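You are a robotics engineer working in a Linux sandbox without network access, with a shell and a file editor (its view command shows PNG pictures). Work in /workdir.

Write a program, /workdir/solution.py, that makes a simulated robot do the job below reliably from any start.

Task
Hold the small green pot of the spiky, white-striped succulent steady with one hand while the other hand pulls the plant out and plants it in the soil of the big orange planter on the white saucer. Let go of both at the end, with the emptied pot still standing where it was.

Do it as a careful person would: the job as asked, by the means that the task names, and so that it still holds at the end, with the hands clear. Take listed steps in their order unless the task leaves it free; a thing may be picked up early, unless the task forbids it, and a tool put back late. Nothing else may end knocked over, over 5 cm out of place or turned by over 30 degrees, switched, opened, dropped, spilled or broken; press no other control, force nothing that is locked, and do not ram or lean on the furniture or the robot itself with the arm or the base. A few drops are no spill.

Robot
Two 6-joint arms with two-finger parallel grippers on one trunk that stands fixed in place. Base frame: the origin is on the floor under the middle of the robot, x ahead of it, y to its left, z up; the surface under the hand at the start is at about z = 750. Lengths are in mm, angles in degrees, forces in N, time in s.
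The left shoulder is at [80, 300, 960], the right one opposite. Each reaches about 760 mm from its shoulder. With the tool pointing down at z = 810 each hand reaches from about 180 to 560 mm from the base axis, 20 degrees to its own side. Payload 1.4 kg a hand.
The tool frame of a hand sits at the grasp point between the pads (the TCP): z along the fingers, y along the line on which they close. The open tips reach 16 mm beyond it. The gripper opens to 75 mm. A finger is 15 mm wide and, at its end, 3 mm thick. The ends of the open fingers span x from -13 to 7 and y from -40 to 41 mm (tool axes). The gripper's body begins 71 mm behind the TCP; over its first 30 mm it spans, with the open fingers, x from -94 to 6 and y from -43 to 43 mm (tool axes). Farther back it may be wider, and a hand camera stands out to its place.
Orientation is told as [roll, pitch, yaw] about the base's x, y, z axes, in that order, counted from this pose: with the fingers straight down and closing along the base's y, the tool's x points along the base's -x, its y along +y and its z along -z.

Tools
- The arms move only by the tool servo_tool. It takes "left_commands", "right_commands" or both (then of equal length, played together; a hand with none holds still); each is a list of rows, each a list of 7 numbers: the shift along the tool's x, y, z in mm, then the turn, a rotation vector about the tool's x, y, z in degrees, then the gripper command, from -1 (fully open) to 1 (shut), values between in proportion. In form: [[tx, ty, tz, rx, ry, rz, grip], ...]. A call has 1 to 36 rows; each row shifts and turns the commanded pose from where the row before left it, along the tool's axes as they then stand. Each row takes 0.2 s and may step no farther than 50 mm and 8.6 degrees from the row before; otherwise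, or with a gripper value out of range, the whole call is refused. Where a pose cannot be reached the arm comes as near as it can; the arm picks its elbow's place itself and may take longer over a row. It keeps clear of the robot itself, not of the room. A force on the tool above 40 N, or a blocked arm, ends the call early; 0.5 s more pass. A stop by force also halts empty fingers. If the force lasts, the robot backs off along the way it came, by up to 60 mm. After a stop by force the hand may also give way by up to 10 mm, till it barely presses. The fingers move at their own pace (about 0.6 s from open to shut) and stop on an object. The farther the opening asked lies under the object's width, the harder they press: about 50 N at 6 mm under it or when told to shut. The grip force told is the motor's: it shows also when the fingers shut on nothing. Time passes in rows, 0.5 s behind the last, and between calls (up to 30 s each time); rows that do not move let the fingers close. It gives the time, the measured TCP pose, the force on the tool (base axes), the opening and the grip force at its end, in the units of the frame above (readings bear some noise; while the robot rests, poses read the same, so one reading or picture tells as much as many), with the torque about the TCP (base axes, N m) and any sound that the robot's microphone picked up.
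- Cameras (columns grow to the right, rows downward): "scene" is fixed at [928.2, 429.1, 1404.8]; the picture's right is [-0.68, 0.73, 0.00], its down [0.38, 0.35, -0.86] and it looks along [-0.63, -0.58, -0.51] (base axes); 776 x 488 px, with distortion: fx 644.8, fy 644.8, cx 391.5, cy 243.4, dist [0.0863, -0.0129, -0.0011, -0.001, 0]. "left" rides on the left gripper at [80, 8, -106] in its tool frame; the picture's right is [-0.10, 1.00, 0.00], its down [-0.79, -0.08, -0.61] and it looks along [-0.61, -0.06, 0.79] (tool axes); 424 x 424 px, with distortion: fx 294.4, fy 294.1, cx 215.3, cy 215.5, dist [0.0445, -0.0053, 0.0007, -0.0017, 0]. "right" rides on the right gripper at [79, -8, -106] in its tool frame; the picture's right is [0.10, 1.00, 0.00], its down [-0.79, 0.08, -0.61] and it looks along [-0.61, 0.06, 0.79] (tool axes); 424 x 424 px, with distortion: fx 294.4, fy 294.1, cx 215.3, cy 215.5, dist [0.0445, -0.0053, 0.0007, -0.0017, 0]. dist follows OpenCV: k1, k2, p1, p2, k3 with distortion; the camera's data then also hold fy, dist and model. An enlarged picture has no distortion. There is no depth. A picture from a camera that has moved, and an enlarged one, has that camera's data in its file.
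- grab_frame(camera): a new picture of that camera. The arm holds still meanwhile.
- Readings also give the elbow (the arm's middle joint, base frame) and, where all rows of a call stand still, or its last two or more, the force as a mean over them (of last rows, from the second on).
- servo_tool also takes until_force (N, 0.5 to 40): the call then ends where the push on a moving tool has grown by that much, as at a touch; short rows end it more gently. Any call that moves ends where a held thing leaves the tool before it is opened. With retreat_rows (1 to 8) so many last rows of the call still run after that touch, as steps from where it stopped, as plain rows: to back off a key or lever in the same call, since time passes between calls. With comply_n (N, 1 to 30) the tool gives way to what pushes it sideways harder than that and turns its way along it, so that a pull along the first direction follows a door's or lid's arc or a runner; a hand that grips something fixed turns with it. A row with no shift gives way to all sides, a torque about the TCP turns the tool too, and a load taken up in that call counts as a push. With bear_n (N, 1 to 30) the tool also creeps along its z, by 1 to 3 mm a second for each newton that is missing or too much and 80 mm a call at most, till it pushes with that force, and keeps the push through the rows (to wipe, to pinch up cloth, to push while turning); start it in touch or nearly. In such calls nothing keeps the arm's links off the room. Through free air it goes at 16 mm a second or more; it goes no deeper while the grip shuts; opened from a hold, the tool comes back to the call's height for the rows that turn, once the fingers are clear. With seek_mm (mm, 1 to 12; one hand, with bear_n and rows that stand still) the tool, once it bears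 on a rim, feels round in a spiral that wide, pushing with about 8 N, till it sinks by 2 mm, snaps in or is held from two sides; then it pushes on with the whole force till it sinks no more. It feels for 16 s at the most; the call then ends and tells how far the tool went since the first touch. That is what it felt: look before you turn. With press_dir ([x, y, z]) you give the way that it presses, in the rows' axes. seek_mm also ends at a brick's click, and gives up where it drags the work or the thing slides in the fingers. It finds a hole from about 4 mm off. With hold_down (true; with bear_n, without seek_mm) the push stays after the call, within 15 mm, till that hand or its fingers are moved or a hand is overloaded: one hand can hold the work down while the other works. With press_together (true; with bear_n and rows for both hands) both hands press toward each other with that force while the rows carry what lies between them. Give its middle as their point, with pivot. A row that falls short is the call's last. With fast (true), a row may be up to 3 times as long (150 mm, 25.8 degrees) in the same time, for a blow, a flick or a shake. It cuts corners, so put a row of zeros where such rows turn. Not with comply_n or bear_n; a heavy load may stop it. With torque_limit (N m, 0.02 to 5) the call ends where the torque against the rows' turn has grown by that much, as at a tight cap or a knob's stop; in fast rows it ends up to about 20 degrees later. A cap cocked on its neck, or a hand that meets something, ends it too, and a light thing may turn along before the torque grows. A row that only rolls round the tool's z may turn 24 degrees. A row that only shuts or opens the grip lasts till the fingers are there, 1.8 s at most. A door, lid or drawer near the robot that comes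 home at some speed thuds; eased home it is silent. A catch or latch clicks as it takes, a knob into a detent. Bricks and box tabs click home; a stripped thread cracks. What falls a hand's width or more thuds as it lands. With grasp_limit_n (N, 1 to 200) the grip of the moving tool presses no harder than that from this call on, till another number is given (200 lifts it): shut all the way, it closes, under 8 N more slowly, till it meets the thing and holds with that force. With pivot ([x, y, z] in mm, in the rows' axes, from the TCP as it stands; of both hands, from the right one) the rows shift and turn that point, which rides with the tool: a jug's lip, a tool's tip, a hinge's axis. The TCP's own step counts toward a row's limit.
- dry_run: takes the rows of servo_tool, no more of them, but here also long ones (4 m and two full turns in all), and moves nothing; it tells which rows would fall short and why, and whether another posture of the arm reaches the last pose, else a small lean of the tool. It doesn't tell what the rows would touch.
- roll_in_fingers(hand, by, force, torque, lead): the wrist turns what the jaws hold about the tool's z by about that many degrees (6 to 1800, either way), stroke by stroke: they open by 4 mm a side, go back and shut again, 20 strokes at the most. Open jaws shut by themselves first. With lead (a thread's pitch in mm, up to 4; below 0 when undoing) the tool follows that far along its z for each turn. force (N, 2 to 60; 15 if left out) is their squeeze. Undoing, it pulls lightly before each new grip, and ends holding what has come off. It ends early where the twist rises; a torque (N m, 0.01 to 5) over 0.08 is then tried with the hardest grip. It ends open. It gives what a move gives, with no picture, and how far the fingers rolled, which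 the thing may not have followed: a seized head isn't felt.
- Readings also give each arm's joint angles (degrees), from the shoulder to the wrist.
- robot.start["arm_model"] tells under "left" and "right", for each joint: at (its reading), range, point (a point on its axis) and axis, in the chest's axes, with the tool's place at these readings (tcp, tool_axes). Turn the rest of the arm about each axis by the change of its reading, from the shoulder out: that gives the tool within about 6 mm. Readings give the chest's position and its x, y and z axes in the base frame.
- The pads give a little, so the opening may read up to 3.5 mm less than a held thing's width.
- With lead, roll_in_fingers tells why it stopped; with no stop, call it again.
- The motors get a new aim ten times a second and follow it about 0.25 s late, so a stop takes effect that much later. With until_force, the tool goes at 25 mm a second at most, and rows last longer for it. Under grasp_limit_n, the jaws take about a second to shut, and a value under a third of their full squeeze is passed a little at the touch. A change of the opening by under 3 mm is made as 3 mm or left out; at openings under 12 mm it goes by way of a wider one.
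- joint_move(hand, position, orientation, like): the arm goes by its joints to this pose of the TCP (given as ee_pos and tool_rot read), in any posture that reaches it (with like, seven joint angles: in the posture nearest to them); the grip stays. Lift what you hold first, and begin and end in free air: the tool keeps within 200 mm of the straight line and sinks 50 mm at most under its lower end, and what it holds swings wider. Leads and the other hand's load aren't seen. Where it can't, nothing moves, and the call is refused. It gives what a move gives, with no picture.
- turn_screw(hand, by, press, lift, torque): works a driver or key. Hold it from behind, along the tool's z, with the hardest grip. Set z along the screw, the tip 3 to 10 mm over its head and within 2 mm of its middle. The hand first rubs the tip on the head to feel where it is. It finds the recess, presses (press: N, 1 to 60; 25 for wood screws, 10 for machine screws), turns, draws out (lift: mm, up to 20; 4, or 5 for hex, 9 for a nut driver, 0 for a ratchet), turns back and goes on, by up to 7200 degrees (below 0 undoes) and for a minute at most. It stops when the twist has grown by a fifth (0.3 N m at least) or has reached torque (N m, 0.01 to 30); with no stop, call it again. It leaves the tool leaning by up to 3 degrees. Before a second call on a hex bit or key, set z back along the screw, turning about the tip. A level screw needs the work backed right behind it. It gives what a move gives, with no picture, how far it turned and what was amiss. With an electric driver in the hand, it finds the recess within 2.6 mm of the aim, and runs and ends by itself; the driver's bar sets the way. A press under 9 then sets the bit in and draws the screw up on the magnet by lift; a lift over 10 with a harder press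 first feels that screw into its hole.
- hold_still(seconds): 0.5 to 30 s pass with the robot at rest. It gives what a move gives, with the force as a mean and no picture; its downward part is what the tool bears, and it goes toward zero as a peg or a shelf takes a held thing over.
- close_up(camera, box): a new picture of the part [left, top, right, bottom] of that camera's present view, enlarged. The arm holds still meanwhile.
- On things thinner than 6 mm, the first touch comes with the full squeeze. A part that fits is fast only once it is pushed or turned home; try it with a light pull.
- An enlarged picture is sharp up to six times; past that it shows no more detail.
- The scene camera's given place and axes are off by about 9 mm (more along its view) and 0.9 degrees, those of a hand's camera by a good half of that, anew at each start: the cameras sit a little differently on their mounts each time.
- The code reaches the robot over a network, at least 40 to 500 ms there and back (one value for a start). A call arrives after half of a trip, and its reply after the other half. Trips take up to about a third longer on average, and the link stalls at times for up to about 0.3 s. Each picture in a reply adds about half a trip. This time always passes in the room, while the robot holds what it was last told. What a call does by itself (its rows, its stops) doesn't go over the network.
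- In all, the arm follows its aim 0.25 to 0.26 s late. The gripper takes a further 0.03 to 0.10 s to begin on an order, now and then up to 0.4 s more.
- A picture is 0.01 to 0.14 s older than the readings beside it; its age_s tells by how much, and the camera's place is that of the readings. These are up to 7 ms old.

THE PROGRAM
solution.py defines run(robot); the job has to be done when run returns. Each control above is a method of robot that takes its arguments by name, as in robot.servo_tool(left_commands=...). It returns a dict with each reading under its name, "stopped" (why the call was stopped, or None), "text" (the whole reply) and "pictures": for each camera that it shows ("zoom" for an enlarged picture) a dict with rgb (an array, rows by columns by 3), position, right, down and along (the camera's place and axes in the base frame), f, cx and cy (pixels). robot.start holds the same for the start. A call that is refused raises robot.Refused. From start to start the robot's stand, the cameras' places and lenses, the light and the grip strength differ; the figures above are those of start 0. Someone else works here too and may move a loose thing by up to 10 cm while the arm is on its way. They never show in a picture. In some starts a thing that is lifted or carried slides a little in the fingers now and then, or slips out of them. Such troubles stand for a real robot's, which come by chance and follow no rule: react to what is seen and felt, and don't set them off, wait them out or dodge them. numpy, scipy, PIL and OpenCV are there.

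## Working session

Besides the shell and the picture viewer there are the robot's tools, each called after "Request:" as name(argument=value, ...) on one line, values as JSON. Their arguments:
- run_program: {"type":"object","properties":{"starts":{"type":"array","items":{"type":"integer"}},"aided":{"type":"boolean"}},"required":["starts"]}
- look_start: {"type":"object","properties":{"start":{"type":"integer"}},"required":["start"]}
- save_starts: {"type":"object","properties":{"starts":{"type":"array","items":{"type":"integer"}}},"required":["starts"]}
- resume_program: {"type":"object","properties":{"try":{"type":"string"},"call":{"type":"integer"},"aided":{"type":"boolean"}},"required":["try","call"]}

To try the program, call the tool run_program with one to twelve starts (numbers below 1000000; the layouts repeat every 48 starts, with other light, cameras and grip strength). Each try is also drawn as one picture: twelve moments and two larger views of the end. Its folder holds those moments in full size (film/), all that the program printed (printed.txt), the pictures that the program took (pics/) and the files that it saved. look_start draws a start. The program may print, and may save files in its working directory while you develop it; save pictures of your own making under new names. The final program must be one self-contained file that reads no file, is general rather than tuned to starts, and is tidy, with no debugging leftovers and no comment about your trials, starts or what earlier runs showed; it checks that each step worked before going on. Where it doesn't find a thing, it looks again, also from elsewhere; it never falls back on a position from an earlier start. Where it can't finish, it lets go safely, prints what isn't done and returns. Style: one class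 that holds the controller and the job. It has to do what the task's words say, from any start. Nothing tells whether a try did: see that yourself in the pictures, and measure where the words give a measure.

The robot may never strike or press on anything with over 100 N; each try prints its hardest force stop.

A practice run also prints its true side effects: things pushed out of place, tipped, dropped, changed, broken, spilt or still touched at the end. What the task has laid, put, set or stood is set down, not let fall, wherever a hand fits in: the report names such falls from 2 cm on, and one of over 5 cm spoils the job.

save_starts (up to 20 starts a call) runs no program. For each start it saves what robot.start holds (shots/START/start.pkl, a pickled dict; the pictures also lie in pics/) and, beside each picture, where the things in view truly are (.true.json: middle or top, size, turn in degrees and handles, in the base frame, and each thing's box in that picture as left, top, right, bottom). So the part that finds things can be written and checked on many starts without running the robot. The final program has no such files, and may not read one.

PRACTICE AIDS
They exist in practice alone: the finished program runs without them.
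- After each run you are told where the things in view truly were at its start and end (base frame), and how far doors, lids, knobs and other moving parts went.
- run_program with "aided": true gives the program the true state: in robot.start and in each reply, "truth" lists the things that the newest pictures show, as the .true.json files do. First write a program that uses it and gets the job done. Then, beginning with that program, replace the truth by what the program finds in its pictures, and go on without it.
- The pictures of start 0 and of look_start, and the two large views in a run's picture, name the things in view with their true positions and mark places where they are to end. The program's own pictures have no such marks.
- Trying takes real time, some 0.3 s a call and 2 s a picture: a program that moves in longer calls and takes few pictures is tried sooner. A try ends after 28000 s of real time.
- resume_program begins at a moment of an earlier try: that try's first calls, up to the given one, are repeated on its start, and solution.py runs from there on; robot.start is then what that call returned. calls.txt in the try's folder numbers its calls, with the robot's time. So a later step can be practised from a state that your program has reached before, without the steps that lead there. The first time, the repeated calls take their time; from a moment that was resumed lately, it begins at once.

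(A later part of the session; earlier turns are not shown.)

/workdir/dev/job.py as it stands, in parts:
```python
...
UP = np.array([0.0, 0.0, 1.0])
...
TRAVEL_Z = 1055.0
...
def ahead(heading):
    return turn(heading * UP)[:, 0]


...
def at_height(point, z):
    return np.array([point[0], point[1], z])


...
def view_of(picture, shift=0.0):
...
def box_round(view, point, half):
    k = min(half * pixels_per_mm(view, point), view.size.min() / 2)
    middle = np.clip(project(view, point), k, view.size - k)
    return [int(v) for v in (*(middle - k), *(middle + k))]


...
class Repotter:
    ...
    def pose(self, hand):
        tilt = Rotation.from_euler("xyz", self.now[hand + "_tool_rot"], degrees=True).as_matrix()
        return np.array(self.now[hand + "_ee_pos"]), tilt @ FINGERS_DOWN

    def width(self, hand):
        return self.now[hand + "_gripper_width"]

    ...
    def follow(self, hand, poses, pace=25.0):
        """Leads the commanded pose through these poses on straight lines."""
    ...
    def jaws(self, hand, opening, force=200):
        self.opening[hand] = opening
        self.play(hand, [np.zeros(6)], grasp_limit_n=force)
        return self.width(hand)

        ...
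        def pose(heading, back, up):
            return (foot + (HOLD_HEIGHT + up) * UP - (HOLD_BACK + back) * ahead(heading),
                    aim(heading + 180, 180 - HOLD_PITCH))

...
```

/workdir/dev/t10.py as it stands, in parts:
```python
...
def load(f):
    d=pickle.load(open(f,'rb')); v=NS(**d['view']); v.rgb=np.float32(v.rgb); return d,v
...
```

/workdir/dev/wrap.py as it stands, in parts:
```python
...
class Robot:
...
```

```bash
cd /workdir/dev; cat exp19.py; echo ------; cat exp14.py; echo ------; cat exp18.py; echo -----; cat ms.py; python -c "
import pickle,glob
s=pickle.load(open(sorted(glob.glob('/workdir/shots/*/start.pkl'))[0],'rb'))
print(s['arm_model']['right'])
"; ls -d ../runs/*/ | wc -l; grep -l "left the tool" ../runs/*/printed.txt | xargs grep -H "left the tool" | cut -c1-150
```

```text
import wrap as W,job,numpy as np,cv2
from job import *
def run(robot):
    def save(n,r): cv2.imwrite(n,list(r['pictures'].values())[0]['rgb'][:,:,::-1])
    save('z1.png',robot.grab_frame(camera='left'))
    save('z2.png',robot.close_up(camera='left',box=[90,60,340,310]))
    save('z3.png',robot.grab_frame(camera='right'))
    v=view_of(robot.grab_frame(camera='scene')['pictures']['scene'])
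    save('z4.png',robot.close_up(camera='scene',box=box_round(v,np.array([615,110,820.]),90)))
------
import wrap as W,job,numpy as np
from job import *
def run(robot):
    P=eval(open('/workdir/dev/params.txt').read())
    s=W.restore(robot,P['folder'],'check_hold'); print(P)
    try:
        h=P['topple']; place=at_height(s.free_place()+P.get('shift',(0,0,0)),TABLE_Z+MIDDLE_OVER_ROOT+P.get('up',8))
        at,hand=s.holding(place,turn(P.get('tip',28)*ahead(h+90))@turn(P.get('face',20)*UP))
        s.follow('right',[(at_height(at,950),s.command['right'][1]),(at_height(at,890),hand)],12); s.go('right',at,hand,4,10)
        s.held=None; s.jaws('right',OPEN); s.follow('right',[(at+90*UP,hand)],15); s.regroup()
        if P.get('full'): s.persist(s.transplant,s.regroup,times=2); s.release_plant(); s.release_pot(); s.check_result()
        else: s.take_plant(); s.check_hold()
    except Trouble as t: print('TROUBLE',t); s.let_go()
    W.log('end',W.truth())
------
import wrap as W,job,numpy as np
from job import *
def run(robot):
    for i in range(16):
        r=robot.grab_frame(camera='right')
        if not i: print([k for k in r], r['pictures']['right'].keys(), r['text'])
        t={t['name']:t for t in r['truth']}.get('zebra haworthia')
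        print(np.array(r['pictures']['right']['position']),t and (t['centre'],t['tilt']))
    for i in range(5):
        r=robot.hold_still(seconds=0.5)
        print('%.2f'%r['time'],np.array(r['right_ee_pos']),np.array(r['right_joint angles']),np.array(r['right_force']))
-----
import sys,glob,cv2,numpy as np
fs=[f for a in sys.argv[2:] for f in sorted(glob.glob('/workdir/runs/'+a))]; cols=int(sys.argv[1]); W=min(1600//cols,530)
out=[]
for f in fs:
    im=cv2.imread(f); k=W/max(im.shape[:2]); im=cv2.resize(im,None,fx=k,fy=k,interpolation=cv2.INTER_AREA if k<1 else cv2.INTER_CUBIC)
    c=np.zeros((W,W,3),np.uint8); c[:im.shape[0],:im.shape[1]]=im[:W,:W]; cv2.putText(c,f[14:-4].replace('start','s').replace('pics/',''),(4,14),0,.45,(0,255,255),1); out.append(c)
while len(out)%cols: out.append(0*out[0])
cv2.imwrite('/workdir/dev/a.png',np.vstack([np.hstack(out[i:i+cols]) for i in range(0,len(out),cols)]))
{'at': [0.24, 26.79, 0.0, 93.26, 59.8, 90.31, -0.27], 'range': [[-148.0, 173.0], [-88.0, 118.0], [0.0, 0.0], [2.0, 175.0], [-88.0, 88.0], [2.0, 178.0], [-118.0, 118.0]], 'point': [[60.0, -300.0, -40.9], [80.0, -299.9, 0.0], [80.0, -299.9, 0.0], [199.0, -299.4, 235.7], [441.1, -298.4, 165.0], [480.8, -298.2, 91.1], [441.4, -298.6, 55.7]], 'axis': [[0.0, 0.0, 1.0], [-0.0042, 1.0, 0.0], [0.0, 0.0, 0.0], [-0.0042, 1.0, 0.0], [-0.0042, 1.0, 0.0], [-1.0, -0.0042, -0.0027], [0.0027, -0.0054, -1.0]], 'slides': [False, False, False, False, False, False, False], 'tcp': [397.8, -299.7, -75.5], 'tool_axes': [[-1.0, -0.009, -0.0027], [-0.009, 0.9999, -0.0054], [0.0027, -0.0054, -1.0]]}
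160
../runs/020_start10/printed.txt:Not done: the right hand stopped in row 7 (right hand): the held thing left the tool; the commanded pose is now the me
../runs/022_start10/printed.txt:the right hand stopped in row 3 (right hand): the held thing left the tool; the commanded pose is now the measured one
../runs/023_start10/printed.txt:the right hand stopped in row 3 (right hand): the held thing left the tool; the commanded pose is now the measured one
../runs/024_start10/printed.txt:the right hand stopped in row 3 (right hand): the held thing left the tool; the commanded pose is now the measured one
../runs/025_start10/printed.txt:the right hand stopped in row 14 (right hand): the held thing left the tool; the commanded pose is now the measured on
../runs/029_start10/printed.txt:the right hand stopped in row 8 (right hand): the held thing left the tool; the commanded pose is no
../runs/030_start20/printed.txt:Not done: the right hand stopped in row 1 (right hand): the held thing left the tool; the commanded pose is now the me
../runs/036_start28/printed.txt:TROUBLE the right hand stopped in row 10 (right hand): the held thing left the tool
../runs/039_start33/printed.txt:Trying again: the right hand stopped in row 1 (right hand): the held thing left the tool.
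../runs/049_start38/printed.txt:Trying again: the right hand stopped in row 5 (right hand): the held thing left the tool.
../runs/050_start38/printed.txt:TROUBLE the right hand stopped in row 5 (right hand): the held thing left the tool
../runs/051_start38/printed.txt:TROUBLE the right hand stopped in row 11 (right hand): the held thing left the tool
../runs/052_start38/printed.txt:TROUBLE the right hand stopped in row 7 (right hand): the held thing left the tool
../runs/053_start38/printed.txt:TROUBLE the right hand stopped in row 1 (right hand): the held thing left the tool
../runs/054_start38/printed.txt:TROUBLE the right hand stopped in row 1 (right hand): the held thing left the tool
../runs/055_start38/printed.txt:TROUBLE the right hand stopped in row 6 (right hand): the held thing left the tool
../runs/056_start38/printed.txt:TROUBLE the right hand stopped in row 1 (right hand): the held thing left the tool
../runs/059_start2/printed.txt:Trying again: the move was stopped in row 4 (right hand): the held thing left the tool.
../runs/060_start2/printed.txt:Trying again: the move was stopped in row 4 (right hand): the held thing left the tool.
../runs/061_start202/printed.txt:Trying again: the move was stopped in row 4 (right hand): the held thing left the tool.
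../runs/062_start707/printed.txt:Trying again: the move was stopped in row 4 (right hand): the held thing left the tool.
../runs/066_start707/printed.txt:Trying again: the move was stopped in row 5 (right hand): the held thing left the tool.
../runs/068_start2/printed.txt:Trying again: the move was stopped in row 5 (right hand): the held thing left the tool.
../runs/068_start44/printed.txt:Trying again: the move was stopped in row 1 (right hand): the held thing left the tool.
../runs/069_start2004/printed.txt:Trying again: the move was stopped in row 14 (right hand): the held thing left the tool.
../runs/069_start2006/printed.txt:Trying again: the move was stopped in row 14 (right hand): the held thing left the tool.
```

```bash
cd /workdir; cp solution.py dev/solution_v9.py; printf "import sys; sys.path.insert(0,'/workdir/dev')\nfrom wrap import run\n" > solution.py; cat solution.py; cat dev/sm.sh dev/rl.sh dev/pm.sh
```

```text
import sys; sys.path.insert(0,'/workdir/dev')
from wrap import run
#!/bin/bash
for d in "$@"; do echo "$(basename $d): $(grep -E '\] (hold_pot|shut_on|check_hold|plant|regroup|put_down|end) |RAISED|STOPPED' $d/log.txt | sed -E 's/.*\] ([a-z_]+) RAISED ([A-Za-z]+\([^)]*\)).*/\1 \2;/; s/.*STOPPED (.{50}).*/STOP \1;/; s/.*\] ([a-z_]+) (-> None ([0-9.]+) ([0-9]*))?.*pot \[[^]]*\] y[-0-9]+ (t[0-9]+) .*\| plant \[[^]]*\] y[-0-9]+ (t[0-9]+) (z[0-9]+) \| jade \[[^]]*\] y[-0-9]+ (t[0-9]+).*/\1 \3 \4 \6 \7 p\5 j\8;/; s/ [pj]t[0-2]\b//g' | tr '\n' ' ' | sed -E 's/  +/ /g')"; done
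#!/bin/bash
d=$(ls -d /workdir/runs/${1:-0}* | tail -1); echo $d
grep -v -e '  fit ' -e ' jaws ' -e ' measure .*lean' -e ' spot ' $d/log.txt | sed -E 's/ -> None//; s/pot \[[^]]*\] y[-0-9]+ (t[0-9]+) z[0-9]+ \| /p\1 /; s/\| jade \[[^]]*\] y[-0-9]+ (t[0-9]+).*/j\1/; s/ [pj]t[0-2]\b//g; s/, / /g; s/  +/ /g; s/\[ /[/g' | cut -c1-190
cd /workdir; python3 dev/ms.py 5 "$(basename $d)/r*.png" 2>/dev/null
#!/bin/bash
# moves of the planting
d=/workdir/runs/$1; a=$(grep -m1 'carry' $d/log.txt | sed -E 's/.*#([0-9]+)\].*/\1/'); b=$(grep -E '\] (release_plant|end) ' $d/log.txt | head -1 | sed -E 's/.*#([0-9]+)\].*/\1/')
awk -v a=${a:-0} -v b=$b '{n=$2; gsub(/[#\]]/,"",n); if(n+0>a+1 && n+0<=b-2) print}' $d/moves.txt | sed -E 's/^\[[0-9]+ //; s/ q \[[^]]*\]//; s/\| pot [^|]*//; s/\| jade.*planter (\[[^]]*\]).*/ P\1/; s/  +/ /g; s/, / /g; s/\[ /[/g; s/ \]/]/g; s/\| plant//'
```

Request:
run_program(starts=[2004,2006], aided=true)

```text
start 2004: the program ran to its end; ended at 221 s after 105 calls; force stops 0; side effects: none; picture: runs/070_start2004/film.png
truly, at the start (base frame, mm): zebra haworthia nursery pot middle [510.0, 100.0, 779.0], turned -90.0 degrees; zebra haworthia middle [510.0, 98.0, 806.0], turned -90.0 degrees; terracotta-coloured planter middle [515.0, -149.0, 815.0], turned -90.0 degrees; jade crassula middle [472.0, -101.0, 841.0], turned -90.0 degrees; white saucer middle [510.0, -150.0, 761.0], turned -90.0 degrees; metal scoop middle [695.0, 300.0, 771.0], turned 82.0 degrees; dusty empty nursery pot middle [734.0, -408.0, 773.0], turned -82.0 degrees; spoon middle [772.0, 300.0, 759.0], turned -84.0 degrees; green echeveria nursery pot middle [809.0, -179.0, 779.0], turned -89.0 degrees; watering jug middle [735.0, 585.0, 822.0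], turned 110.0 degrees; potting mix tub middle [775.0, 85.0, 785.0], turned -90.0 degrees
truly, at the end (base frame, mm): zebra haworthia nursery pot middle [512.0, 99.0, 779.0], turned -90.0 degrees; zebra haworthia middle [530.0, -164.0, 852.0], turned -67.0 degrees; jade crassula middle [468.0, -99.0, 841.0], turned -91.0 degrees; terracotta-coloured planter middle [511.0, -147.0, 815.0], turned -90.0 degrees; white saucer middle [510.0, -150.0, 761.0], turned -90.0 degrees; metal scoop middle [695.0, 300.0, 771.0], turned 82.0 degrees; spoon middle [772.0, 300.0, 759.0], turned -84.0 degrees; green echeveria middle [805.0, -181.0, 801.0], turned -89.0 degrees; green echeveria nursery pot middle [809.0, -179.0, 779.0], turned -89.0 degrees; potting mix tub middle [775.0, 85.0, 785.0], turned -90.0 degrees; watering jug middle [735.0, 585.0, 822.0], turned 110.0 degrees; plant mister trigger middle [865.0, 361.0, 930.0], turned to -0.0 degrees (shut 0.0, open 20.0)
truly, parts that move: plant mister trigger turns from 0 (shut) to 20 (open) degrees: -0 at the start, -0 to -0 on the way, -0 at the end
The succulent stands in the planter and its empty pot where it was.

start 2006: the program ran to its end; ended at 250 s after 112 calls; force stops 0; side effects: none; picture: runs/070_start2006/film.png
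truly, at the start (base frame, mm): zebra haworthia nursery pot middle [610.0, 100.0, 779.0], turned -90.0 degrees; zebra haworthia middle [610.0, 98.0, 806.0], turned -90.0 degrees; jade crassula middle [572.0, -101.0, 841.0], turned -90.0 degrees; terracotta-coloured planter middle [615.0, -149.0, 815.0], turned -90.0 degrees; white saucer middle [610.0, -150.0, 761.0], turned -90.0 degrees; metal scoop middle [795.0, 300.0, 771.0], turned 82.0 degrees
truly, at the end (base frame, mm): zebra haworthia nursery pot middle [612.0, 99.0, 779.0], turned -89.0 degrees; zebra haworthia middle [632.0, -164.0, 851.0], turned -74.0 degrees; jade crassula middle [572.0, -101.0, 841.0], turned -93.0 degrees; terracotta-coloured planter middle [615.0, -150.0, 815.0], turned -91.0 degrees; white saucer middle [610.0, -150.0, 761.0], turned -90.0 degrees; metal scoop middle [795.0, 300.0, 771.0], turned 82.0 degrees; dusty empty nursery pot middle [834.0, -408.0, 773.0], turned -82.0 degrees; green echeveria middle [905.0, -181.0, 801.0], turned -89.0 degrees; green echeveria nursery pot middle [909.0, -179.0, 779.0], turned -89.0 degrees
truly, parts that move: plant mister trigger turns from 0 (shut) to 20 (open) degrees: -0 at the start, -0 to -0 on the way, -0 at the end
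The succulent stands in the planter and its empty pot where it was.
```

```bash
cd /workdir; for r in 070_start2004 070_start2006; do echo $r; grep -E '#(5[2-9]|6[0-9])\]' runs/$r/moves.txt | sed -E 's/\| pot [^|]*//; s/\| jade.*//; s/  +/ /g; s/, / /g; s/\[ /[/g; s/ \]/]/g'; grep -E 'shut_on|check_hold|rosette' runs/$r/log.txt | cut -c1-150; done; diff <(cut -d' ' -f1-4 runs/069_start2004/calls.txt | head -63) <(cut -d' ' -f1-4 runs/070_start2004/calls.txt | head -63) | head -20; sed -n 55,67p runs/069_start2006/calls.txt
```

```text
070_start2004
[75 #53] r 4 p [498.4 98.8 858.2] c-p [1. -0.1 -1.9] rot [-0.2 0.3 0.1] F [-2.5 -1.6 0.3] q [43.4 42. 0. 102.1 -31. 94. -0.3] w 74.6 | plant [511 97 806] y-90 t0 z753 
[77 #54] r 5 p [517.1 115.4 851.6] c-p [0.7 -1.3 -6.3] rot [-0.5 0.6 0.1] F [-4. -2.6 1.6] q [43.3 47.3 0. 94.2 -28.8 93.9 -0.3] w 74.6 | plant [511 97 806] y-90 t0 z753 
[78 #55] r 2 p [517.3 115. 847.7] c-p [1.2 -1.7 -7.1] rot [-0.4 0.6 0.2] F [-6.1 -4.9 2.3] q [43.3 47.7 0. 94. -28.5 93.9 -0.3] w 74.6 | plant [511 97 806] y-90 t0 z753 
[79 #56] r 2 p [517.3 113.9 843.9] c-p [1.6 -1.1 -5.2] rot [-0.3 0.4 0.3] F [-3.2 -2.2 1.3] q [43.2 48.1 0. 94. -28.5 93.8 -0.3] w 74.6 | plant [511 97 806] y-90 t0 z753 
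[80 #57] r 1 p [516.6 116.3 845.] c-p [2.3 -3.5 -6.3] rot [-0.7 0.2 -0.6] F [-1.7 -0.1 1.5] q [43.1 48.1 0. 93.8 -28.5 92.8 -0.3] w 55.9 | plant [513 95 807] y-90 t2 z752 
[82 #58] r 5 p [516.3 116.3 846.] c-p [2.6 -3.5 7.7] rot [-0.7 0.1 -0.6] F [0.5 1.4 -3.2] q [43.1 47.9 0. 93.7 -28.1 92.7 -0.3] w 55.9 | plant [513 95 807] y-90 t2 z752 
[84 #59] r 5 p [514.9 114.6 856.3] c-p [4.2 -1.9 12.4] rot [0.1 -0.6 -0.6] F [0.3 0.8 -4.4] q [43.1 46.1 0. 93.4 -25. 92.6 -0.4] w 55.9 | plant [511 94 818] y-90 t2 z763 
[86 #60] r 5 p [515.2 113.4 869.8] c-p [4. -0.5 13.9] rot [0.7 -1.1 -0.3] F [0.2 1.9 -2.3] q [43.1 44.3 0. 92.9 -22.6 93. -0.4] w 55.9 | plant [512 92 831] y-90 t2 z777 
[88 #61] r 5 p [515.5 113.3 882.2] c-p [3.7 0.8 16.5] rot [1.2 -1.2 -0.2] F [1.1 0.6 -2.7] q [43. 42.9 0. 92.6 -21.1 92.9 -0.6] w 55.9 | plant [512 92 843] y-90 t2 z789 
[89 #62] r 5 p [515. 112.9 896.1] c-p [3.9 2.4 17.6] rot [1.4 -1.2 -0.3] F [-0.3 -0.4 -2.9] q [43. 41.2 0. 92.3 -19.6 92.8 -0.6] w 55.9 | plant [512 92 857] y-90 t2 z803 
[91 #63] r 5 p [515.7 114.7 909.] c-p [3.3 2.2 19.7] rot [1.6 -1.5 -0.1] F [1.8 1.5 -3.4] q [43.1 40.2 0. 90.7 -17. 92.8 -0.3] w 55.9 | plant [513 94 870] y-90 t2 z815 
[96 #64] r 17 p [517. 47.9 1037.4] c-p [2. -1. 17.6] rot [1. -1.4 0.5] F [-4.3 -1.8 -4.7] q [36.7 23.3 0. 85.8 6. 87.2 -2.6] w 55.9 | plant [511 31 1000] y-91 t2 z945 
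[102 #67] r 18 p [529.3 -147.4 1051.9] c-p [1. -1.3 3.1] rot [0.3 -0.2 0.3] F [-7.4 1.5 -3.9] q [4.7 22.3 0. 77.4 38.8 37.2 -44.5] w 55.8 | plant [527 -165 1025] y-63 t3 z969 
[80 #57] shut_on -> None 55.90 25 [-2.5 -0.  -7.3] R[-0.5  0.  -0.8] pot [512, 99, 779] y-90 t0 z750 | plant [513, 95, 807] y-90 t2 z752 | jade [472, 
[97 #66]     rosette 36 0.74 [-0. -3.  0.] -6
[97 #66] check_hold -> None 55.90 25 [-2.5 -0.  -7.3] R[-1.5  0.1 -0.8] pot [512, 99, 779] y-90 t0 z750 | plant [511, 31, 1001] y-91 t2 z946 | jade [4
070_start2006
[76 #53] r 5 p [589.7 84.5 843.6] c-p [-1. 2. -5.] rot [-0.1 0.4 -0.] F [-5. -4. 2.6] q [34.3 55.3 0. 79.8 -21.6 83.4 0.5] w 75.0 | plant [611 96 806] y-89 t1 z753 
[77 #54] r 2 p [588.7 84.8 840.4] c-p [-1. 3. -5.5] rot [0. 0.5 -0.] F [-3.3 -2.3 0.6] q [34.4 55.6 0. 79.8 -21.7 83.5 0.5] w 75.0 | plant [611 96 806] y-89 t1 z753 
[80 #57] r 4 p [597. 91.7 854.8] c-p [-0. 1.2 -4.5] rot [-0.3 0.4 -0.1] F [-6.7 -4.6 1.1] q [34.4 56. 0. 75.7 -18.6 83.5 0.5] w 75.0 | plant [612 97 807] y-91 t0 z753 
[82 #58] r 5 p [615. 106.6 845.7] c-p [0.3 1.8 -6.4] rot [-0.5 0.7 -0.3] F [-6.6 -5.7 1.4] q [34.6 62.5 0. 65.2 -14.9 83.6 0.6] w 75.0 | plant [611 97 806] y-91 t1 z753 
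[83 #59] r 2 p [615.8 107.1 839.9] c-p [-1. 2. -5.4] rot [-0.2 0.7 -0.] F [-10.3 -6.7 2.7] q [34.8 63.4 0. 64.4 -14.4 84.2 0.6] w 75.0 | plant [611 97 806] y-91 t1 z753 
[84 #60] r 1 p [615.1 108.6 840.2] c-p [-0.3 0.5 -5.7] rot [-0.5 0.7 -0.2] F [-8.5 -5.9 3.7] q [34.9 63.5 0. 64.3 -14.4 84. 0.8] w 56.2 | plant [613 94 808] y-89 t3 z752 
[86 #61] r 5 p [615.3 108.6 842.2] c-p [-0.5 0.5 7.3] rot [-0.2 0.3 -0.2] F [-2.2 -1.6 -1.9] q [34.9 63.3 0. 63.8 -13.4 84. 0.8] w 56.2 | plant [612 94 808] y-89 t3 z753 
[88 #62] r 5 p [613.8 107.9 845.7] c-p [1. 1.3 18.8] rot [0.6 -0.7 -0.2] F [2.2 0. -3.7] q [34.9 62.9 0. 62.9 -11. 84. 0.8] w 56.2 | plant [611 94 812] y-89 t3 z756 
[89 #63] r 5 p [613.7 107.2 860.] c-p [1.1 1.8 19.5] rot [1.1 -1.1 0.1] F [3.1 3. -3.3] q [34.9 61.1 0. 63.1 -9.7 84.4 0.8] w 56.6 | plant [611 93 820] y-90 t3 z764 
[91 #64] r 5 p [613.3 107.2 876.9] c-p [1.4 2. 17.6] rot [1.2 -1.1 0.2] F [6.4 3.7 -2.] q [34.9 59.2 0. 63.4 -8.8 84.2 0.7] w 56.6 | plant [611 93 837] y-90 t4 z781 
[93 #65] r 5 p [611.8 105.6 884.4] c-p [3.1 3.8 25.1] rot [1.7 -1.7 0.4] F [1. 0. -2.] q [34.9 58.1 0. 63.3 -7. 84.3 0.8] w 56.6 | plant [609 92 844] y-90 t3 z788 
[94 #66] r 5 p [613. 107.9 901.5] c-p [3.1 2.8 23.] rot [1.6 -1.8 0.2] F [2.4 1.3 -3.1] q [34.9 57.2 0. 61.5 -4.9 83.9 0.8] w 55.4 | plant [610 93 861] y-94 t4 z805 
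[96 #67] r 4 p [613.1 108.5 906.5] c-p [3.4 1.9 26.] rot [1.7 -2. 0.1] F [-4.5 -3.6 -2.3] q [34.9 56.9 0. 60.9 -4.1 83.9 0.8] w 55.4 | plant [610 93 866] y-94 t4 z811 
[100 #68] r 16 p [618.5 41.2 1034.7] c-p [0.4 -0.8 20.3] rot [1. -1.8 0.3] F [-3.5 -1.2 -3.8] q [28.6 45.7 0. 50.5 19.5 78.5 -1.6] w 55.2 | plant [612 29 996] y-94 t4 z940 
[84 #60] shut_on -> None 56.20 25 [-1.7 -0.  -6.2] R[ 0.   0.3 -0. ] pot [612, 99, 779] y-89 t1 z750 | plant [613, 94, 808] y-89 t3 z752 | jade [572, 
[101 #70]     rosette 36 0.79 [ 0. -4. -6.] -3
[101 #70] check_hold -> None 55.20 25 [ 3.8 -0.  -3.7] R[ 0.   0.3 -0. ] pot [612, 98, 779] y-89 t1 z750 | plant [612, 29, 996] y-94 t4 z940 | jade [5
8c8
< 8 5.6 s close_up
---
> 8 5.7 s close_up
12c12
< 12 8.7 s close_up
---
> 12 8.8 s close_up
15,63c15,63
< 15 15.2 s grab_frame
< 16 16.7 s grab_frame
< 17 20.9 s servo_tool
< 18 22.5 s servo_tool
< 19 22.7 s grab_frame
< 20 24.4 s grab_frame
< 21 27.7 s servo_tool
< 22 27.9 s grab_frame
< 23 28.8 s close_up
< 24 33.2 s servo_tool
< 25 36.2 s servo_tool
55 77.6 s servo_tool
56 78.7 s servo_tool
57 80.1 s servo_tool
58 81.8 s servo_tool
59 83.5 s servo_tool
60 85.4 s servo_tool
61 87.1 s servo_tool
62 88.8 s servo_tool
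63 90.5 s servo_tool
64 92.1 s servo_tool
65 96.5 s servo_tool
66 97.3 s servo_tool
67 98.5 s servo_tool
```

```bash
cd /workdir; cat > dev/exp20.py <<'EOF'
import wrap as W,job,numpy as np,cv2,pickle,glob
from job import *
def run(robot):
    st=robot.start
    print({k:st[k] for k in st if k.startswith('right') or k=='time'})
    model=pickle.load(open(sorted(glob.glob('/workdir/shots/*/start.pkl'))[0],'rb'))
    class R(W.Robot): pass
    r=W.Robot(robot); r.start=dict(st,arm_model=model['arm_model']); r.start.setdefault('chest position',model['chest position'])
    s=Repotter(r); s.opening={'left':0,'right':0}
    def tr(x):
        t={t['name']:t for t in x.get('truth') or []}.get('zebra haworthia'); return t and (t['centre'],t['tilt'],t['yaw'],t['foot_top_z'])
    def save(n,r): cv2.imwrite(n,list(r['pictures'].values())[0]['rgb'][:,:,::-1]); print(n,tr(r))
    save('z1.png',robot.grab_frame(camera='right'))
    v=view_of(robot.grab_frame(camera='scene')['pictures']['scene'])
    at,axes=s.pose('right')
    save('z2.png',robot.close_up(camera='scene',box=box_round(v,at-20*UP,100)))
    s.command['right']=(at+20*UP,axes); at=at+20*UP; aside=ahead(-90)
    try:
        s.follow("right", [(at + 40 * aside + 10 * UP, axes),(at_height(at + 70 * aside, TRAVEL_Z-0), axes)], 12)
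    except Trouble as t: print(t)
    print(s.now['time'],s.pose('right')[0],s.width('right'),tr(s.now))
    save('z3.png',robot.grab_frame(camera='right'))
    save('z4.png',robot.close_up(camera='scene',box=box_round(v,s.pose('right')[0]-20*UP,100)))
EOF
printf "import sys; sys.path.insert(0,'/workdir/dev')\nfrom exp20 import run\n" > solution.py
```

```text
(no output)
```

Request:
resume_program(try="069_start2004", call=61, aided=true)

```text
start 2004: the program ran to its end; ended at 96 s after 6 calls; force stops 0; side effects: pot spare is still touched; haworthia was dropped, not set down; picture: runs/071_start2004/film.png
truly, at the start (base frame, mm): zebra haworthia nursery pot middle [510.0, 100.0, 779.0], turned -90.0 degrees; zebra haworthia middle [510.0, 98.0, 806.0], turned -90.0 degrees; terracotta-coloured planter middle [515.0, -149.0, 815.0], turned -90.0 degrees; jade crassula middle [472.0, -101.0, 841.0], turned -90.0 degrees; white saucer middle [510.0, -150.0, 761.0], turned -90.0 degrees; metal scoop middle [695.0, 300.0, 771.0], turned 82.0 degrees; dusty empty nursery pot middle [734.0, -408.0, 773.0], turned -82.0 degrees; spoon middle [772.0, 300.0, 759.0], turned -84.0 degrees; green echeveria nursery pot middle [809.0, -179.0, 779.0], turned -89.0 degrees; watering jug middle [735.0, 585.0, 822.0], turned 110.0 degrees; potting mix tub middle [775.0, 85.0, 785.0], turned -90.0 degrees
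truly, at the end (base frame, mm): zebra haworthia nursery pot middle [512.0, 99.0, 779.0], turned -89.0 degrees; zebra haworthia middle [636.0, -42.0, 776.0], turned 156.0 degrees; jade crassula middle [472.0, -101.0, 841.0], turned -90.0 degrees; metal scoop middle [695.0, 300.0, 771.0], turned 82.0 degrees; potting mix tub middle [775.0, 85.0, 785.0], turned -90.0 degrees; terracotta-coloured planter middle [515.0, -149.0, 815.0], turned -90.0 degrees; white saucer middle [510.0, -150.0, 761.0], turned -90.0 degrees; spoon middle [772.0, 300.0, 759.0], turned -84.0 degrees; gravel cup middle [865.0, 230.0, 793.0], turned -90.0 degrees
{'time': 90.4, 'right_ee_pos': [515.3, 114.7, 914.3], 'right_tool_rot': [-4.3, -66.9, 44.3], 'right_force': [1.0, 0.4, -2.4], 'right_ft_torque': [0.04, -0.1, 0.02], 'right_gripper_width': 56.2, 'right_grip_force': 31.6, 'right_joint angles': [43.3, 39.5, 0.0, 91.4, -17.8, 93.3, -0.4], 'right_elbow': [197.0, -171.1, 1164.0], "right joints allow a turn about the tool's z of": [120.0, -110.0]}
z1.png ([501.0, 89.0, 863.0], 18, -92.0, [801.0, 926.0])
z2.png ([501.0, 89.0, 863.0], 18, -92.0, [801.0, 926.0])
the move was stopped in row 14 (right hand): the held thing left the tool
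95.3 [ 512.4   55.5 1017.6] 26.3 ([636.0, -42.0, 776.0], 84, 156.0, [739.0, 813.0])
z3.png ([636.0, -42.0, 776.0], 84, 156.0, [739.0, 813.0])
z4.png ([636.0, -42.0, 776.0], 84, 156.0, [739.0, 813.0])
```

Request:
resume_program(try="069_start2006", call=64, aided=true)

```text
start 2006: the program ran to its end; ended at 98 s after 6 calls; force stops 0; side effects: haworthia on the floor; pot spare is still touched; haworthia was dropped, not set down; picture: runs/072_start2006/film.png
truly, at the start (base frame, mm): zebra haworthia nursery pot middle [610.0, 100.0, 779.0], turned -90.0 degrees; zebra haworthia middle [610.0, 98.0, 806.0], turned -90.0 degrees; jade crassula middle [572.0, -101.0, 841.0], turned -90.0 degrees; terracotta-coloured planter middle [615.0, -149.0, 815.0], turned -90.0 degrees; white saucer middle [610.0, -150.0, 761.0], turned -90.0 degrees; metal scoop middle [795.0, 300.0, 771.0], turned 82.0 degrees
truly, at the end (base frame, mm): zebra haworthia nursery pot middle [610.0, 96.0, 779.0], turned -89.0 degrees; jade crassula middle [572.0, -101.0, 841.0], turned -90.0 degrees; metal scoop middle [795.0, 300.0, 771.0], turned 82.0 degrees; potting mix tub middle [875.0, 85.0, 785.0], turned -90.0 degrees; terracotta-coloured planter middle [615.0, -149.0, 815.0], turned -90.0 degrees; white saucer middle [610.0, -150.0, 761.0], turned -90.0 degrees; spoon middle [872.0, 300.0, 759.0], turned -84.0 degrees; gravel cup middle [965.0, 230.0, 793.0], turned -90.0 degrees; green echeveria middle [905.0, -181.0, 801.0], turned -89.0 degrees; green echeveria nursery pot middle [909.0, -179.0, 779.0], turned -89.0 degrees
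{'time': 92.1, 'right_ee_pos': [614.1, 108.0, 913.2], 'right_tool_rot': [9.5, -65.8, 31.7], 'right_force': [1.9, 1.4, -2.9], 'right_ft_torque': [0.02, -0.09, 0.0], 'right_gripper_width': 56.2, 'right_grip_force': 35.2, 'right_joint angles': [34.6, 56.8, 0.0, 59.3, -2.1, 83.2, 1.2], 'right_elbow': [257.9, -162.9, 1104.9], "right joints allow a turn about the tool's z of": [110.0, -120.0]}
z1.png ([611.0, 94.0, 876.0], 3, -89.0, [820.0, 931.0])
z2.png ([611.0, 94.0, 876.0], 3, -89.0, [820.0, 931.0])
the move was stopped in row 14 (right hand): the held thing left the tool
97.1 [ 611.9   46.3 1017.7] 11.2 ([-43.0, 427.0, 24.0], 83, 27.0, [-12.0, 61.0])
z3.png ([-43.0, 427.0, 24.0], 83, 27.0, [-12.0, 61.0])
z4.png ([-43.0, 427.0, 24.0], 83, 27.0, [-12.0, 61.0])
```

```bash
cd /workdir/dev; python ms.py 4 '071_start2004/z*.png' '072_start2006/z*.png'; for r in 050 051 052 053 054 055 056; do echo == $r; cat ../runs/${r}_start38/printed.txt | cut -c1-200 | head -8; done; ls exp*.py; cat exp15.py exp16.py | head -60
```

```text
== 050
{'folder': '049_start38', 'cp': (5.9, 4.5, 28.4), 'rot': (2.1, -2.9, 0.3), 'path': [(-38, -32, 45), (-69, -58, 122)]}
TROUBLE the right hand stopped in row 5 (right hand): the held thing left the tool
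== 051
{'folder': '049_start38', 'cp': (5.9, 4.5, 28.4), 'rot': (2.1, -2.9, 0.3), 'path': [(-5, -60, -12), (-15, -65, 122)]}
TROUBLE the right hand stopped in row 11 (right hand): the held thing left the tool
== 052
{'folder': '049_start38', 'cp': (5.9, 4.5, 28.4), 'rot': (2.1, -2.9, 0.3), 'path': [(-5, -80, -12), (-5, -80, -6), (-5, -80, 0), (-5, -80, 6), (-5, -80, 12), (-5, -80, 18), (-5, -80, 24), (-5, -80, 30
TROUBLE the right hand stopped in row 7 (right hand): the held thing left the tool
== 053
{'folder': '049_start38', 'force': 10, 'cp': (5.9, 4.5, 28.4), 'rot': (2.1, -2.9, 0.3), 'path': [(-5, -40, -12), (-5, -50, -12), (-5, -60, -12), (-5, -66, -12), (-5, -72, -12), (-5, -78, -12), (-5, -8
TROUBLE the right hand stopped in row 1 (right hand): the held thing left the tool
== 054
{'folder': '049_start38', 'force': 5, 'cp': (5.9, 4.5, 28.4), 'rot': (2.1, -2.9, 0.3), 'path': [(-5, -40, -12), (-5, -50, -12), (-5, -60, -12), (-5, -66, -12), (-5, -72, -12), (-5, -78, -12), (-5, -84
TROUBLE the right hand stopped in row 1 (right hand): the held thing left the tool
== 055
{'folder': '049_start38', 'force': 10, 'cp': (5.9, 4.5, 28.4), 'rot': (2.1, -2.9, 0.3), 'path': [(0, -22, 10), (-5, -25, 122)]}
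TROUBLE the right hand stopped in row 6 (right hand): the held thing left the tool
== 056
{'folder': '049_start38', 'force': 2, 'cp': (5.9, 4.5, 28.4), 'rot': (2.1, -2.9, 0.3), 'path': [(-5, -40, -12), (-5, -50, -12), (-5, -60, -12), (-5, -66, -12), (-5, -72, -12), (-5, -78, -12), (-5, -84
TROUBLE the right hand stopped in row 1 (right hand): the held thing left the tool
exp1.py
exp10.py
exp11.py
exp12.py
exp13.py
exp14.py
exp15.py
exp16.py
exp17.py
exp18.py
exp19.py
exp2.py
exp20.py
exp3.py
exp4.py
exp5.py
exp6.py
exp7.py
exp8.py
exp9.py
import wrap as W,job,numpy as np
from job import *
def run(robot):
    P=eval(open('/workdir/dev/params.txt').read())
    s=W.restore(robot,P['folder'],'shut_on'); print(P)
    at,axes=s.pose('right'); s.command['right']=(at+P['cp'],turn(P['rot'])@axes)
    at,axes=s.command['right'][0],axes
    try:
        if 'force' in P: s.jaws('right',0,P['force'])
        for d in P['path']: s.follow('right',[(at+np.array(d),axes)],12)
    except Trouble as t: print('TROUBLE',t)
    for i in range(3): s.look('scene'); W.log('end',W.truth())
import wrap as W,job,numpy as np
from job import *
def run(robot):
    P=eval(open('/workdir/dev/params.txt').read())
    s=W.restore(robot,P['folder'],'check_hold'); print(P)
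    try:
        place=at_height(s.free_place(),900); b=s.bearing('right',place)
        s.follow('right',[(at_height(place,960),aim(b,40)),(place,aim(b,80))],12)
        for f in P['forces']:
            s.jaws('right',0,f); s.robot.hold_still(seconds=1); s.look('scene'); W.log('force',f,s.width('right'),W.truth())
        for p in (55,35,25):
            s.follow('right',[(place,aim(b,p))],12); W.log('pitch',p,s.width('right'),W.truth())
    except Trouble as t: print('TROUBLE',t)
    W.log('end',W.truth())
```

View /workdir/dev/a.png

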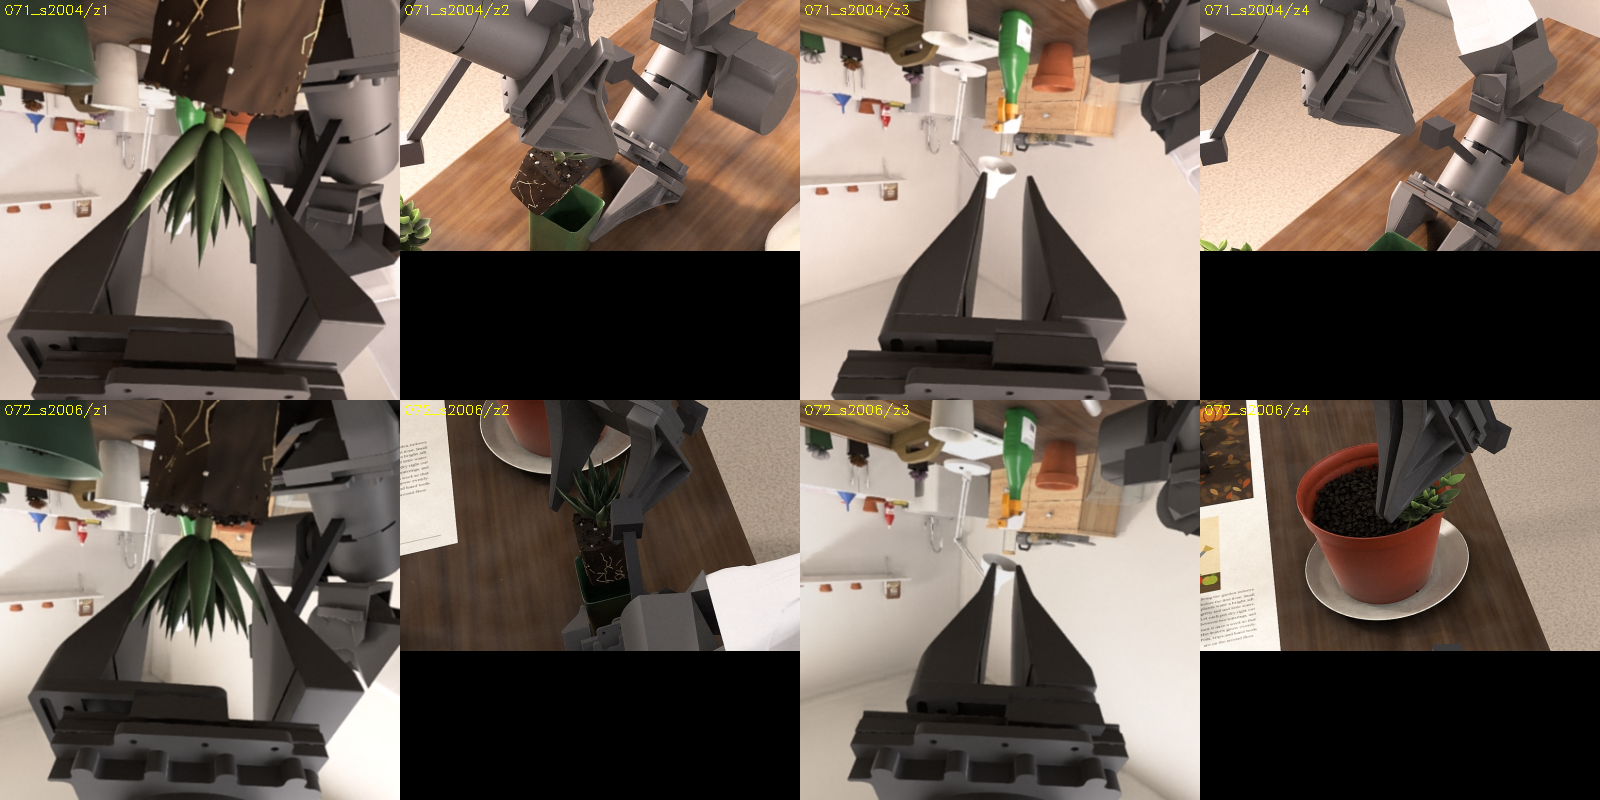

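```bash
cd /workdir; python - <<'EOF'
s=open('dev/exp20.py').read()
s=s.replace("    try:\n","    P=eval(open('/workdir/dev/params.txt').read()); print(P)\n    if 'under' in P: print(s.jaws('right',s.width('right')-P['under'],P.get('force',35)),s.now['right_grip_force'])\n    try:\n")
s=s.replace("    print({k:st[k] for k in st if k.startswith('right') or k=='time'})\n","")
s=s.replace("    save('z1.png',robot.grab_frame(camera='right'))\n","").replace("    save('z2.png',robot.close_up(camera='scene',box=box_round(v,at-20*UP,100)))\n","")
s=s.replace("s.width('right'),tr(s.now))","s.width('right'),s.now['right_grip_force'],tr(s.now))")
open('dev/exp20.py','w').write(s)
EOF
echo "dict(under=2)" > dev/params.txt
```

```text
(no output)
```

Request:
resume_program(try="069_start2006", call=64, aided=true)

```text
start 2006: the program ran to its end; ended at 98 s after 5 calls; force stops 0; side effects: haworthia on the floor; pot spare is still touched; haworthia was dropped, not set down; picture: runs/073_start2006/film.png
truly, at the start (base frame, mm): zebra haworthia nursery pot middle [610.0, 100.0, 779.0], turned -90.0 degrees; zebra haworthia middle [610.0, 98.0, 806.0], turned -90.0 degrees; jade crassula middle [572.0, -101.0, 841.0], turned -90.0 degrees; terracotta-coloured planter middle [615.0, -149.0, 815.0], turned -90.0 degrees; white saucer middle [610.0, -150.0, 761.0], turned -90.0 degrees; metal scoop middle [795.0, 300.0, 771.0], turned 82.0 degrees
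truly, at the end (base frame, mm): zebra haworthia nursery pot middle [610.0, 96.0, 779.0], turned -89.0 degrees; zebra haworthia middle [374.0, 46.0, 24.0], turned 1.0 degrees; jade crassula middle [572.0, -101.0, 841.0], turned -90.0 degrees; metal scoop middle [795.0, 300.0, 771.0], turned 82.0 degrees; potting mix tub middle [875.0, 85.0, 785.0], turned -90.0 degrees; terracotta-coloured planter middle [615.0, -149.0, 815.0], turned -90.0 degrees; white saucer middle [610.0, -150.0, 761.0], turned -90.0 degrees; gravel cup middle [965.0, 230.0, 793.0], turned -90.0 degrees; green echeveria middle [905.0, -181.0, 801.0], turned -89.0 degrees; green echeveria nursery pot middle [909.0, -179.0, 779.0], turned -89.0 degrees
{'under': 2}
56.4 19.3
the move was stopped in row 14 (right hand): the held thing left the tool
97.9 [ 613.5   46.6 1018. ] 54.6 0.1 ([373.0, 23.0, 30.0], 82, 101.0, [-21.0, 80.0])
z3.png ([378.0, 30.0, 29.0], 81, 100.0, [-22.0, 79.0])
z4.png ([374.0, 48.0, 25.0], 82, -22.0, [-18.0, 67.0])
```

Request:
resume_program(try="069_start2004", call=61, aided=true)

```text
start 2004: the program ran to its end; ended at 97 s after 5 calls; force stops 0; side effects: pot spare is still touched; haworthia is still touched; picture: runs/074_start2004/film.png
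truly, at the start (base frame, mm): zebra haworthia nursery pot middle [510.0, 100.0, 779.0], turned -90.0 degrees; zebra haworthia middle [510.0, 98.0, 806.0], turned -90.0 degrees; terracotta-coloured planter middle [515.0, -149.0, 815.0], turned -90.0 degrees; jade crassula middle [472.0, -101.0, 841.0], turned -90.0 degrees; white saucer middle [510.0, -150.0, 761.0], turned -90.0 degrees; metal scoop middle [695.0, 300.0, 771.0], turned 82.0 degrees; dusty empty nursery pot middle [734.0, -408.0, 773.0], turned -82.0 degrees; spoon middle [772.0, 300.0, 759.0], turned -84.0 degrees; green echeveria nursery pot middle [809.0, -179.0, 779.0], turned -89.0 degrees; watering jug middle [735.0, 585.0, 822.0], turned 110.0 degrees; potting mix tub middle [775.0, 85.0, 785.0], turned -90.0 degrees
truly, at the end (base frame, mm): zebra haworthia nursery pot middle [512.0, 99.0, 779.0], turned -89.0 degrees; zebra haworthia middle [496.0, 25.0, 985.0], turned -92.0 degrees; jade crassula middle [472.0, -101.0, 841.0], turned -90.0 degrees; metal scoop middle [695.0, 300.0, 771.0], turned 82.0 degrees; potting mix tub middle [775.0, 85.0, 785.0], turned -90.0 degrees; terracotta-coloured planter middle [515.0, -149.0, 815.0], turned -90.0 degrees; white saucer middle [510.0, -150.0, 761.0], turned -90.0 degrees; spoon middle [772.0, 300.0, 759.0], turned -84.0 degrees; gravel cup middle [865.0, 230.0, 793.0], turned -90.0 degrees
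{'under': 2}
56.3 16.7
96.2 [ 513.7   46.5 1033.3] 56.3 17.1 ([496.0, 26.0, 984.0], 18, -92.0, [922.0, 1046.0])
z3.png ([496.0, 25.0, 984.0], 18, -92.0, [922.0, 1046.0])
z4.png ([496.0, 25.0, 985.0], 18, -92.0, [923.0, 1047.0])
```

```bash
cd /workdir/runs; for r in 049 050 051 052 053 054 055 056; do echo == $r; grep -E 'left the tool|\] end' ${r}_start38/log.txt | head -3 | sed -E 's/\| jade.*//' | cut -c1-170; tail -2 ${r}_start38/moves.txt | sed -E 's/\| pot [^|]*//; s/\| jade.*//; s/  +/ /g; s/ q \[[^]]*\]//' | cut -c1-170; done; for r in 020_start10 030_start20 036_start28 039_start33 068_start44; do echo == $r; grep -E -A1 'left the tool' $r/log.txt | head -3 | sed -E 's/\| jade.*//' | cut -c1-250; done
```

```text
== 049
[81 #70] STOPPED stopped in row 5 (right hand): the held thing left the tool; the commanded pose is now the measured one
[81 #70] pull_out RAISED Trouble('the right hand stopped in row 5 (right hand): the held thing left the tool') pot [612, 96, 779] y-89 t1 z750 | plant [382, -193, 119] y5
[286 #210] end pot [620, 93, 779] y-89 t0 z750 | plant [389, -296, 26] y-14 t84 z-11 
[280 #209] l 1 p [613.1 114.7 797.1] c-p [-3.2 0.9 -8.9] rot [0.2 0.6 0. ] F [ 4.7 0.3 -0.7] w 74.8 | plant [389, -296, 26] y-14 t84 z-11 
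[286 #210] l 26 p [433.8 299.6 934.4] c-p [-3.8 0.4 -4.4] rot [1. 0.1 0.1] F [ 2.8 -1. -0.3] w 74.8 | plant [389, -296, 26] y-14 t84 z-11 
== 050
[81 #63] STOPPED stopped in row 5 (right hand): the held thing left the tool; the commanded pose is now the measured one
[82 #65] end pot [612, 96, 779] y-89 t1 z750 | plant [751, -204, 24] y93 t82 z-13 
[81 #63] r 14 p [588.2 87.9 963.7] c-p [0. 0. 0.] rot [0. 0. 0.] F [-1.7 -1.1 -2.1] w 21.1 | plant [675, -148, 59] y-175 t94 z22 
== 051
[82 #63] STOPPED stopped in row 11 (right hand): the held thing left the tool; the commanded pose is now the measured one
[84 #65] end pot [612, 96, 779] y-89 t0 z750 | plant [547, 130, 776] y12 t85 z735 
[82 #63] r 18 p [608.5 52.4 955.1] c-p [0. 0. 0.] rot [0. 0. 0.] F [-3.6 -2. -2.2] w 20.7 | plant [547, 130, 776] y12 t85 z735 
== 052
[82 #63] STOPPED stopped in row 7 (right hand): the held thing left the tool; the commanded pose is now the measured one
[82 #64] end pot [612, 96, 779] y-89 t0 z750 | plant [315, -35, 24] y142 t81 z-16 
[82 #65] end pot [612, 96, 779] y-89 t0 z750 | plant [315, -35, 24] y142 t81 z-16 
[82 #63] r 7 p [610.7 33.8 911.5] c-p [0. 0. 0.] rot [0. 0. 0.] F [ 1.9 0.7 -0.2] w 0.0 | plant [315, -35, 24] y142 t81 z-16 
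== 053
[85 #67] STOPPED stopped in row 1 (right hand): the held thing left the tool; the commanded pose is now the measured one
[85 #68] end pot [612, 96, 779] y-89 t0 z750 | plant [566, 16, 803] y-93 t0 z750 
[85 #69] end pot [612, 96, 779] y-89 t0 z750 | plant [566, 16, 803] y-93 t0 z750 
[83 #66] r 1 p [609.5 53.5 906. ] c-p [ 3.9 -0.8 15.3] rot [ 0.7 -1.8 0.3] F [ 7.4 4.8 -1.1] w 56.4 | plant [604, 40, 873] y-89 t3 z818 
[85 #67] r 1 p [610.6 48. 909.6] c-p [0. 0. 0.] rot [0. 0. 0.] F [-4.4 -1.7 0.1] w 37.7 | plant [566, 16, 803] y-93 t0 z750 
== 054
[85 #67] STOPPED stopped in row 1 (right hand): the held thing left the tool; the commanded pose is now the measured one
[85 #68] end pot [612, 96, 779] y-89 t0 z750 | plant [518, -331, 52] y-92 t123 z-9 
[85 #69] end pot [612, 96, 779] y-89 t0 z750 | plant [633, -446, 30] y153 t80 z-11 
[83 #66] r 1 p [608.8 53.4 905.8] c-p [ 4.6 -0.7 15.5] rot [ 0.7 -1.8 0.2] F [10.3 6.4 -2. ] w 56.8 | plant [604, 40, 872] y-89 t3 z817 
[85 #67] r 1 p [608.8 47.4 906.4] c-p [0. 0. 0.] rot [0. 0. 0.] F [-8.8 -4.3 0.1] w 41.5 | plant [429, -215, 59] y-173 t14 z-3 
== 055
[83 #65] STOPPED stopped in row 6 (right hand): the held thing left the tool; the commanded pose is now the measured one
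[83 #66] end pot [612, 96, 779] y-89 t0 z750 | plant [-61, 474, 65] y69 t148 z-3 
[83 #67] end pot [612, 96, 779] y-89 t0 z750 | plant [-58, 573, 28] y-133 t83 z-12 
[81 #64] r 3 p [615.4 89.7 922. ] c-p [ 3. 1. 21.3] rot [ 0.8 -1.8 0.1] F [ 3.5 3.2 -2.3] w 56.4 | plant [610, 76, 888] y-89 t3 z833 
[83 #65] r 10 p [614.9 91.1 986.8] c-p [0. 0. 0.] rot [0. 0. 0.] F [1.5 0.7 1.1] w 37.7 | plant [-34, 416, 98] y90 t159 z33 
== 056
[85 #67] STOPPED stopped in row 1 (right hand): the held thing left the tool; the commanded pose is now the measured one
[85 #68] end pot [612, 96, 779] y-89 t0 z750 | plant [481, -161, 79] y120 t33 z13 
[85 #69] end pot [612, 96, 779] y-89 t0 z750 | plant [494, -289, 42] y21 t77 z-13 
[83 #66] r 1 p [609.4 53.6 905.8] c-p [ 4. -0.9 15.5] rot [ 1. -1.8 0.3] F [ 7. 4.4 -1.6] w 56.8 | plant [604, 40, 873] y-89 t3 z818 
[85 #67] r 1 p [610.8 47.8 909.9] c-p [0. 0. 0.] rot [0. 0. 0.] F [-1.1 -0.8 0.2] w 35.7 | plant [426, -61, 97] y-106 t143 z29 
== 020_start10
stopped in row 7 (right hand): the held thing left the tool; the commanded pose is now the measured one
[87 #58] carry RAISED Trouble('the right hand stopped in row 7 (right hand): the held thing left the tool; the commanded pose is now the measured one') pot [512, 95, 779] y-91 t0 z750 | plant [389, 27, 769] y-173 t86 z734 
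[87 #58] end pot [512, 95, 779] y-91 t0 z750 | plant [389, 27, 769] y-173 t86 z734 
== 030_start20
stopped in row 1 (right hand): the held thing left the tool; the commanded pose is now the measured one
[70 #59] pull_out RAISED Trouble('the right hand stopped in row 1 (right hand): the held thing left the tool; the commanded pose is now the measured one') pot [510, 148, 779] y-89 t0 z750 | plant [509, 145, 806] y-88 t0 z753 
[70 #59] end pot [510, 148, 779] y-89 t0 z750 | plant [509, 145, 806] y-88 t0 z753 
== 036_start28
[71 #53] STOPPED stopped in row 10 (right hand): the held thing left the tool; the commanded pose is now the measured one
== 039_start33
[77 #60] STOPPED stopped in row 1 (right hand): the held thing left the tool; the commanded pose is now the measured one
[77 #60] pull_out RAISED Trouble('the right hand stopped in row 1 (right hand): the held thing left the tool') pot [511, 98, 779] y-89 t1 z750 | plant [510, 95, 807] y-89 t1 z753 
[78 #61] jaws right -> 12.90 
== 068_start44
[97 #65] STOPPED stopped in row 1 (right hand): the held thing left the tool; the commanded pose is now the measured one
[97 #65] pull_out RAISED Trouble('the move was stopped in row 1 (right hand): the held thing left the tool') pot [559, 94, 781] y-89 t5 z749 | plant [557, 96, 809] y-89 t8 z751 
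[98 #66] jaws right -> 27.50 
```

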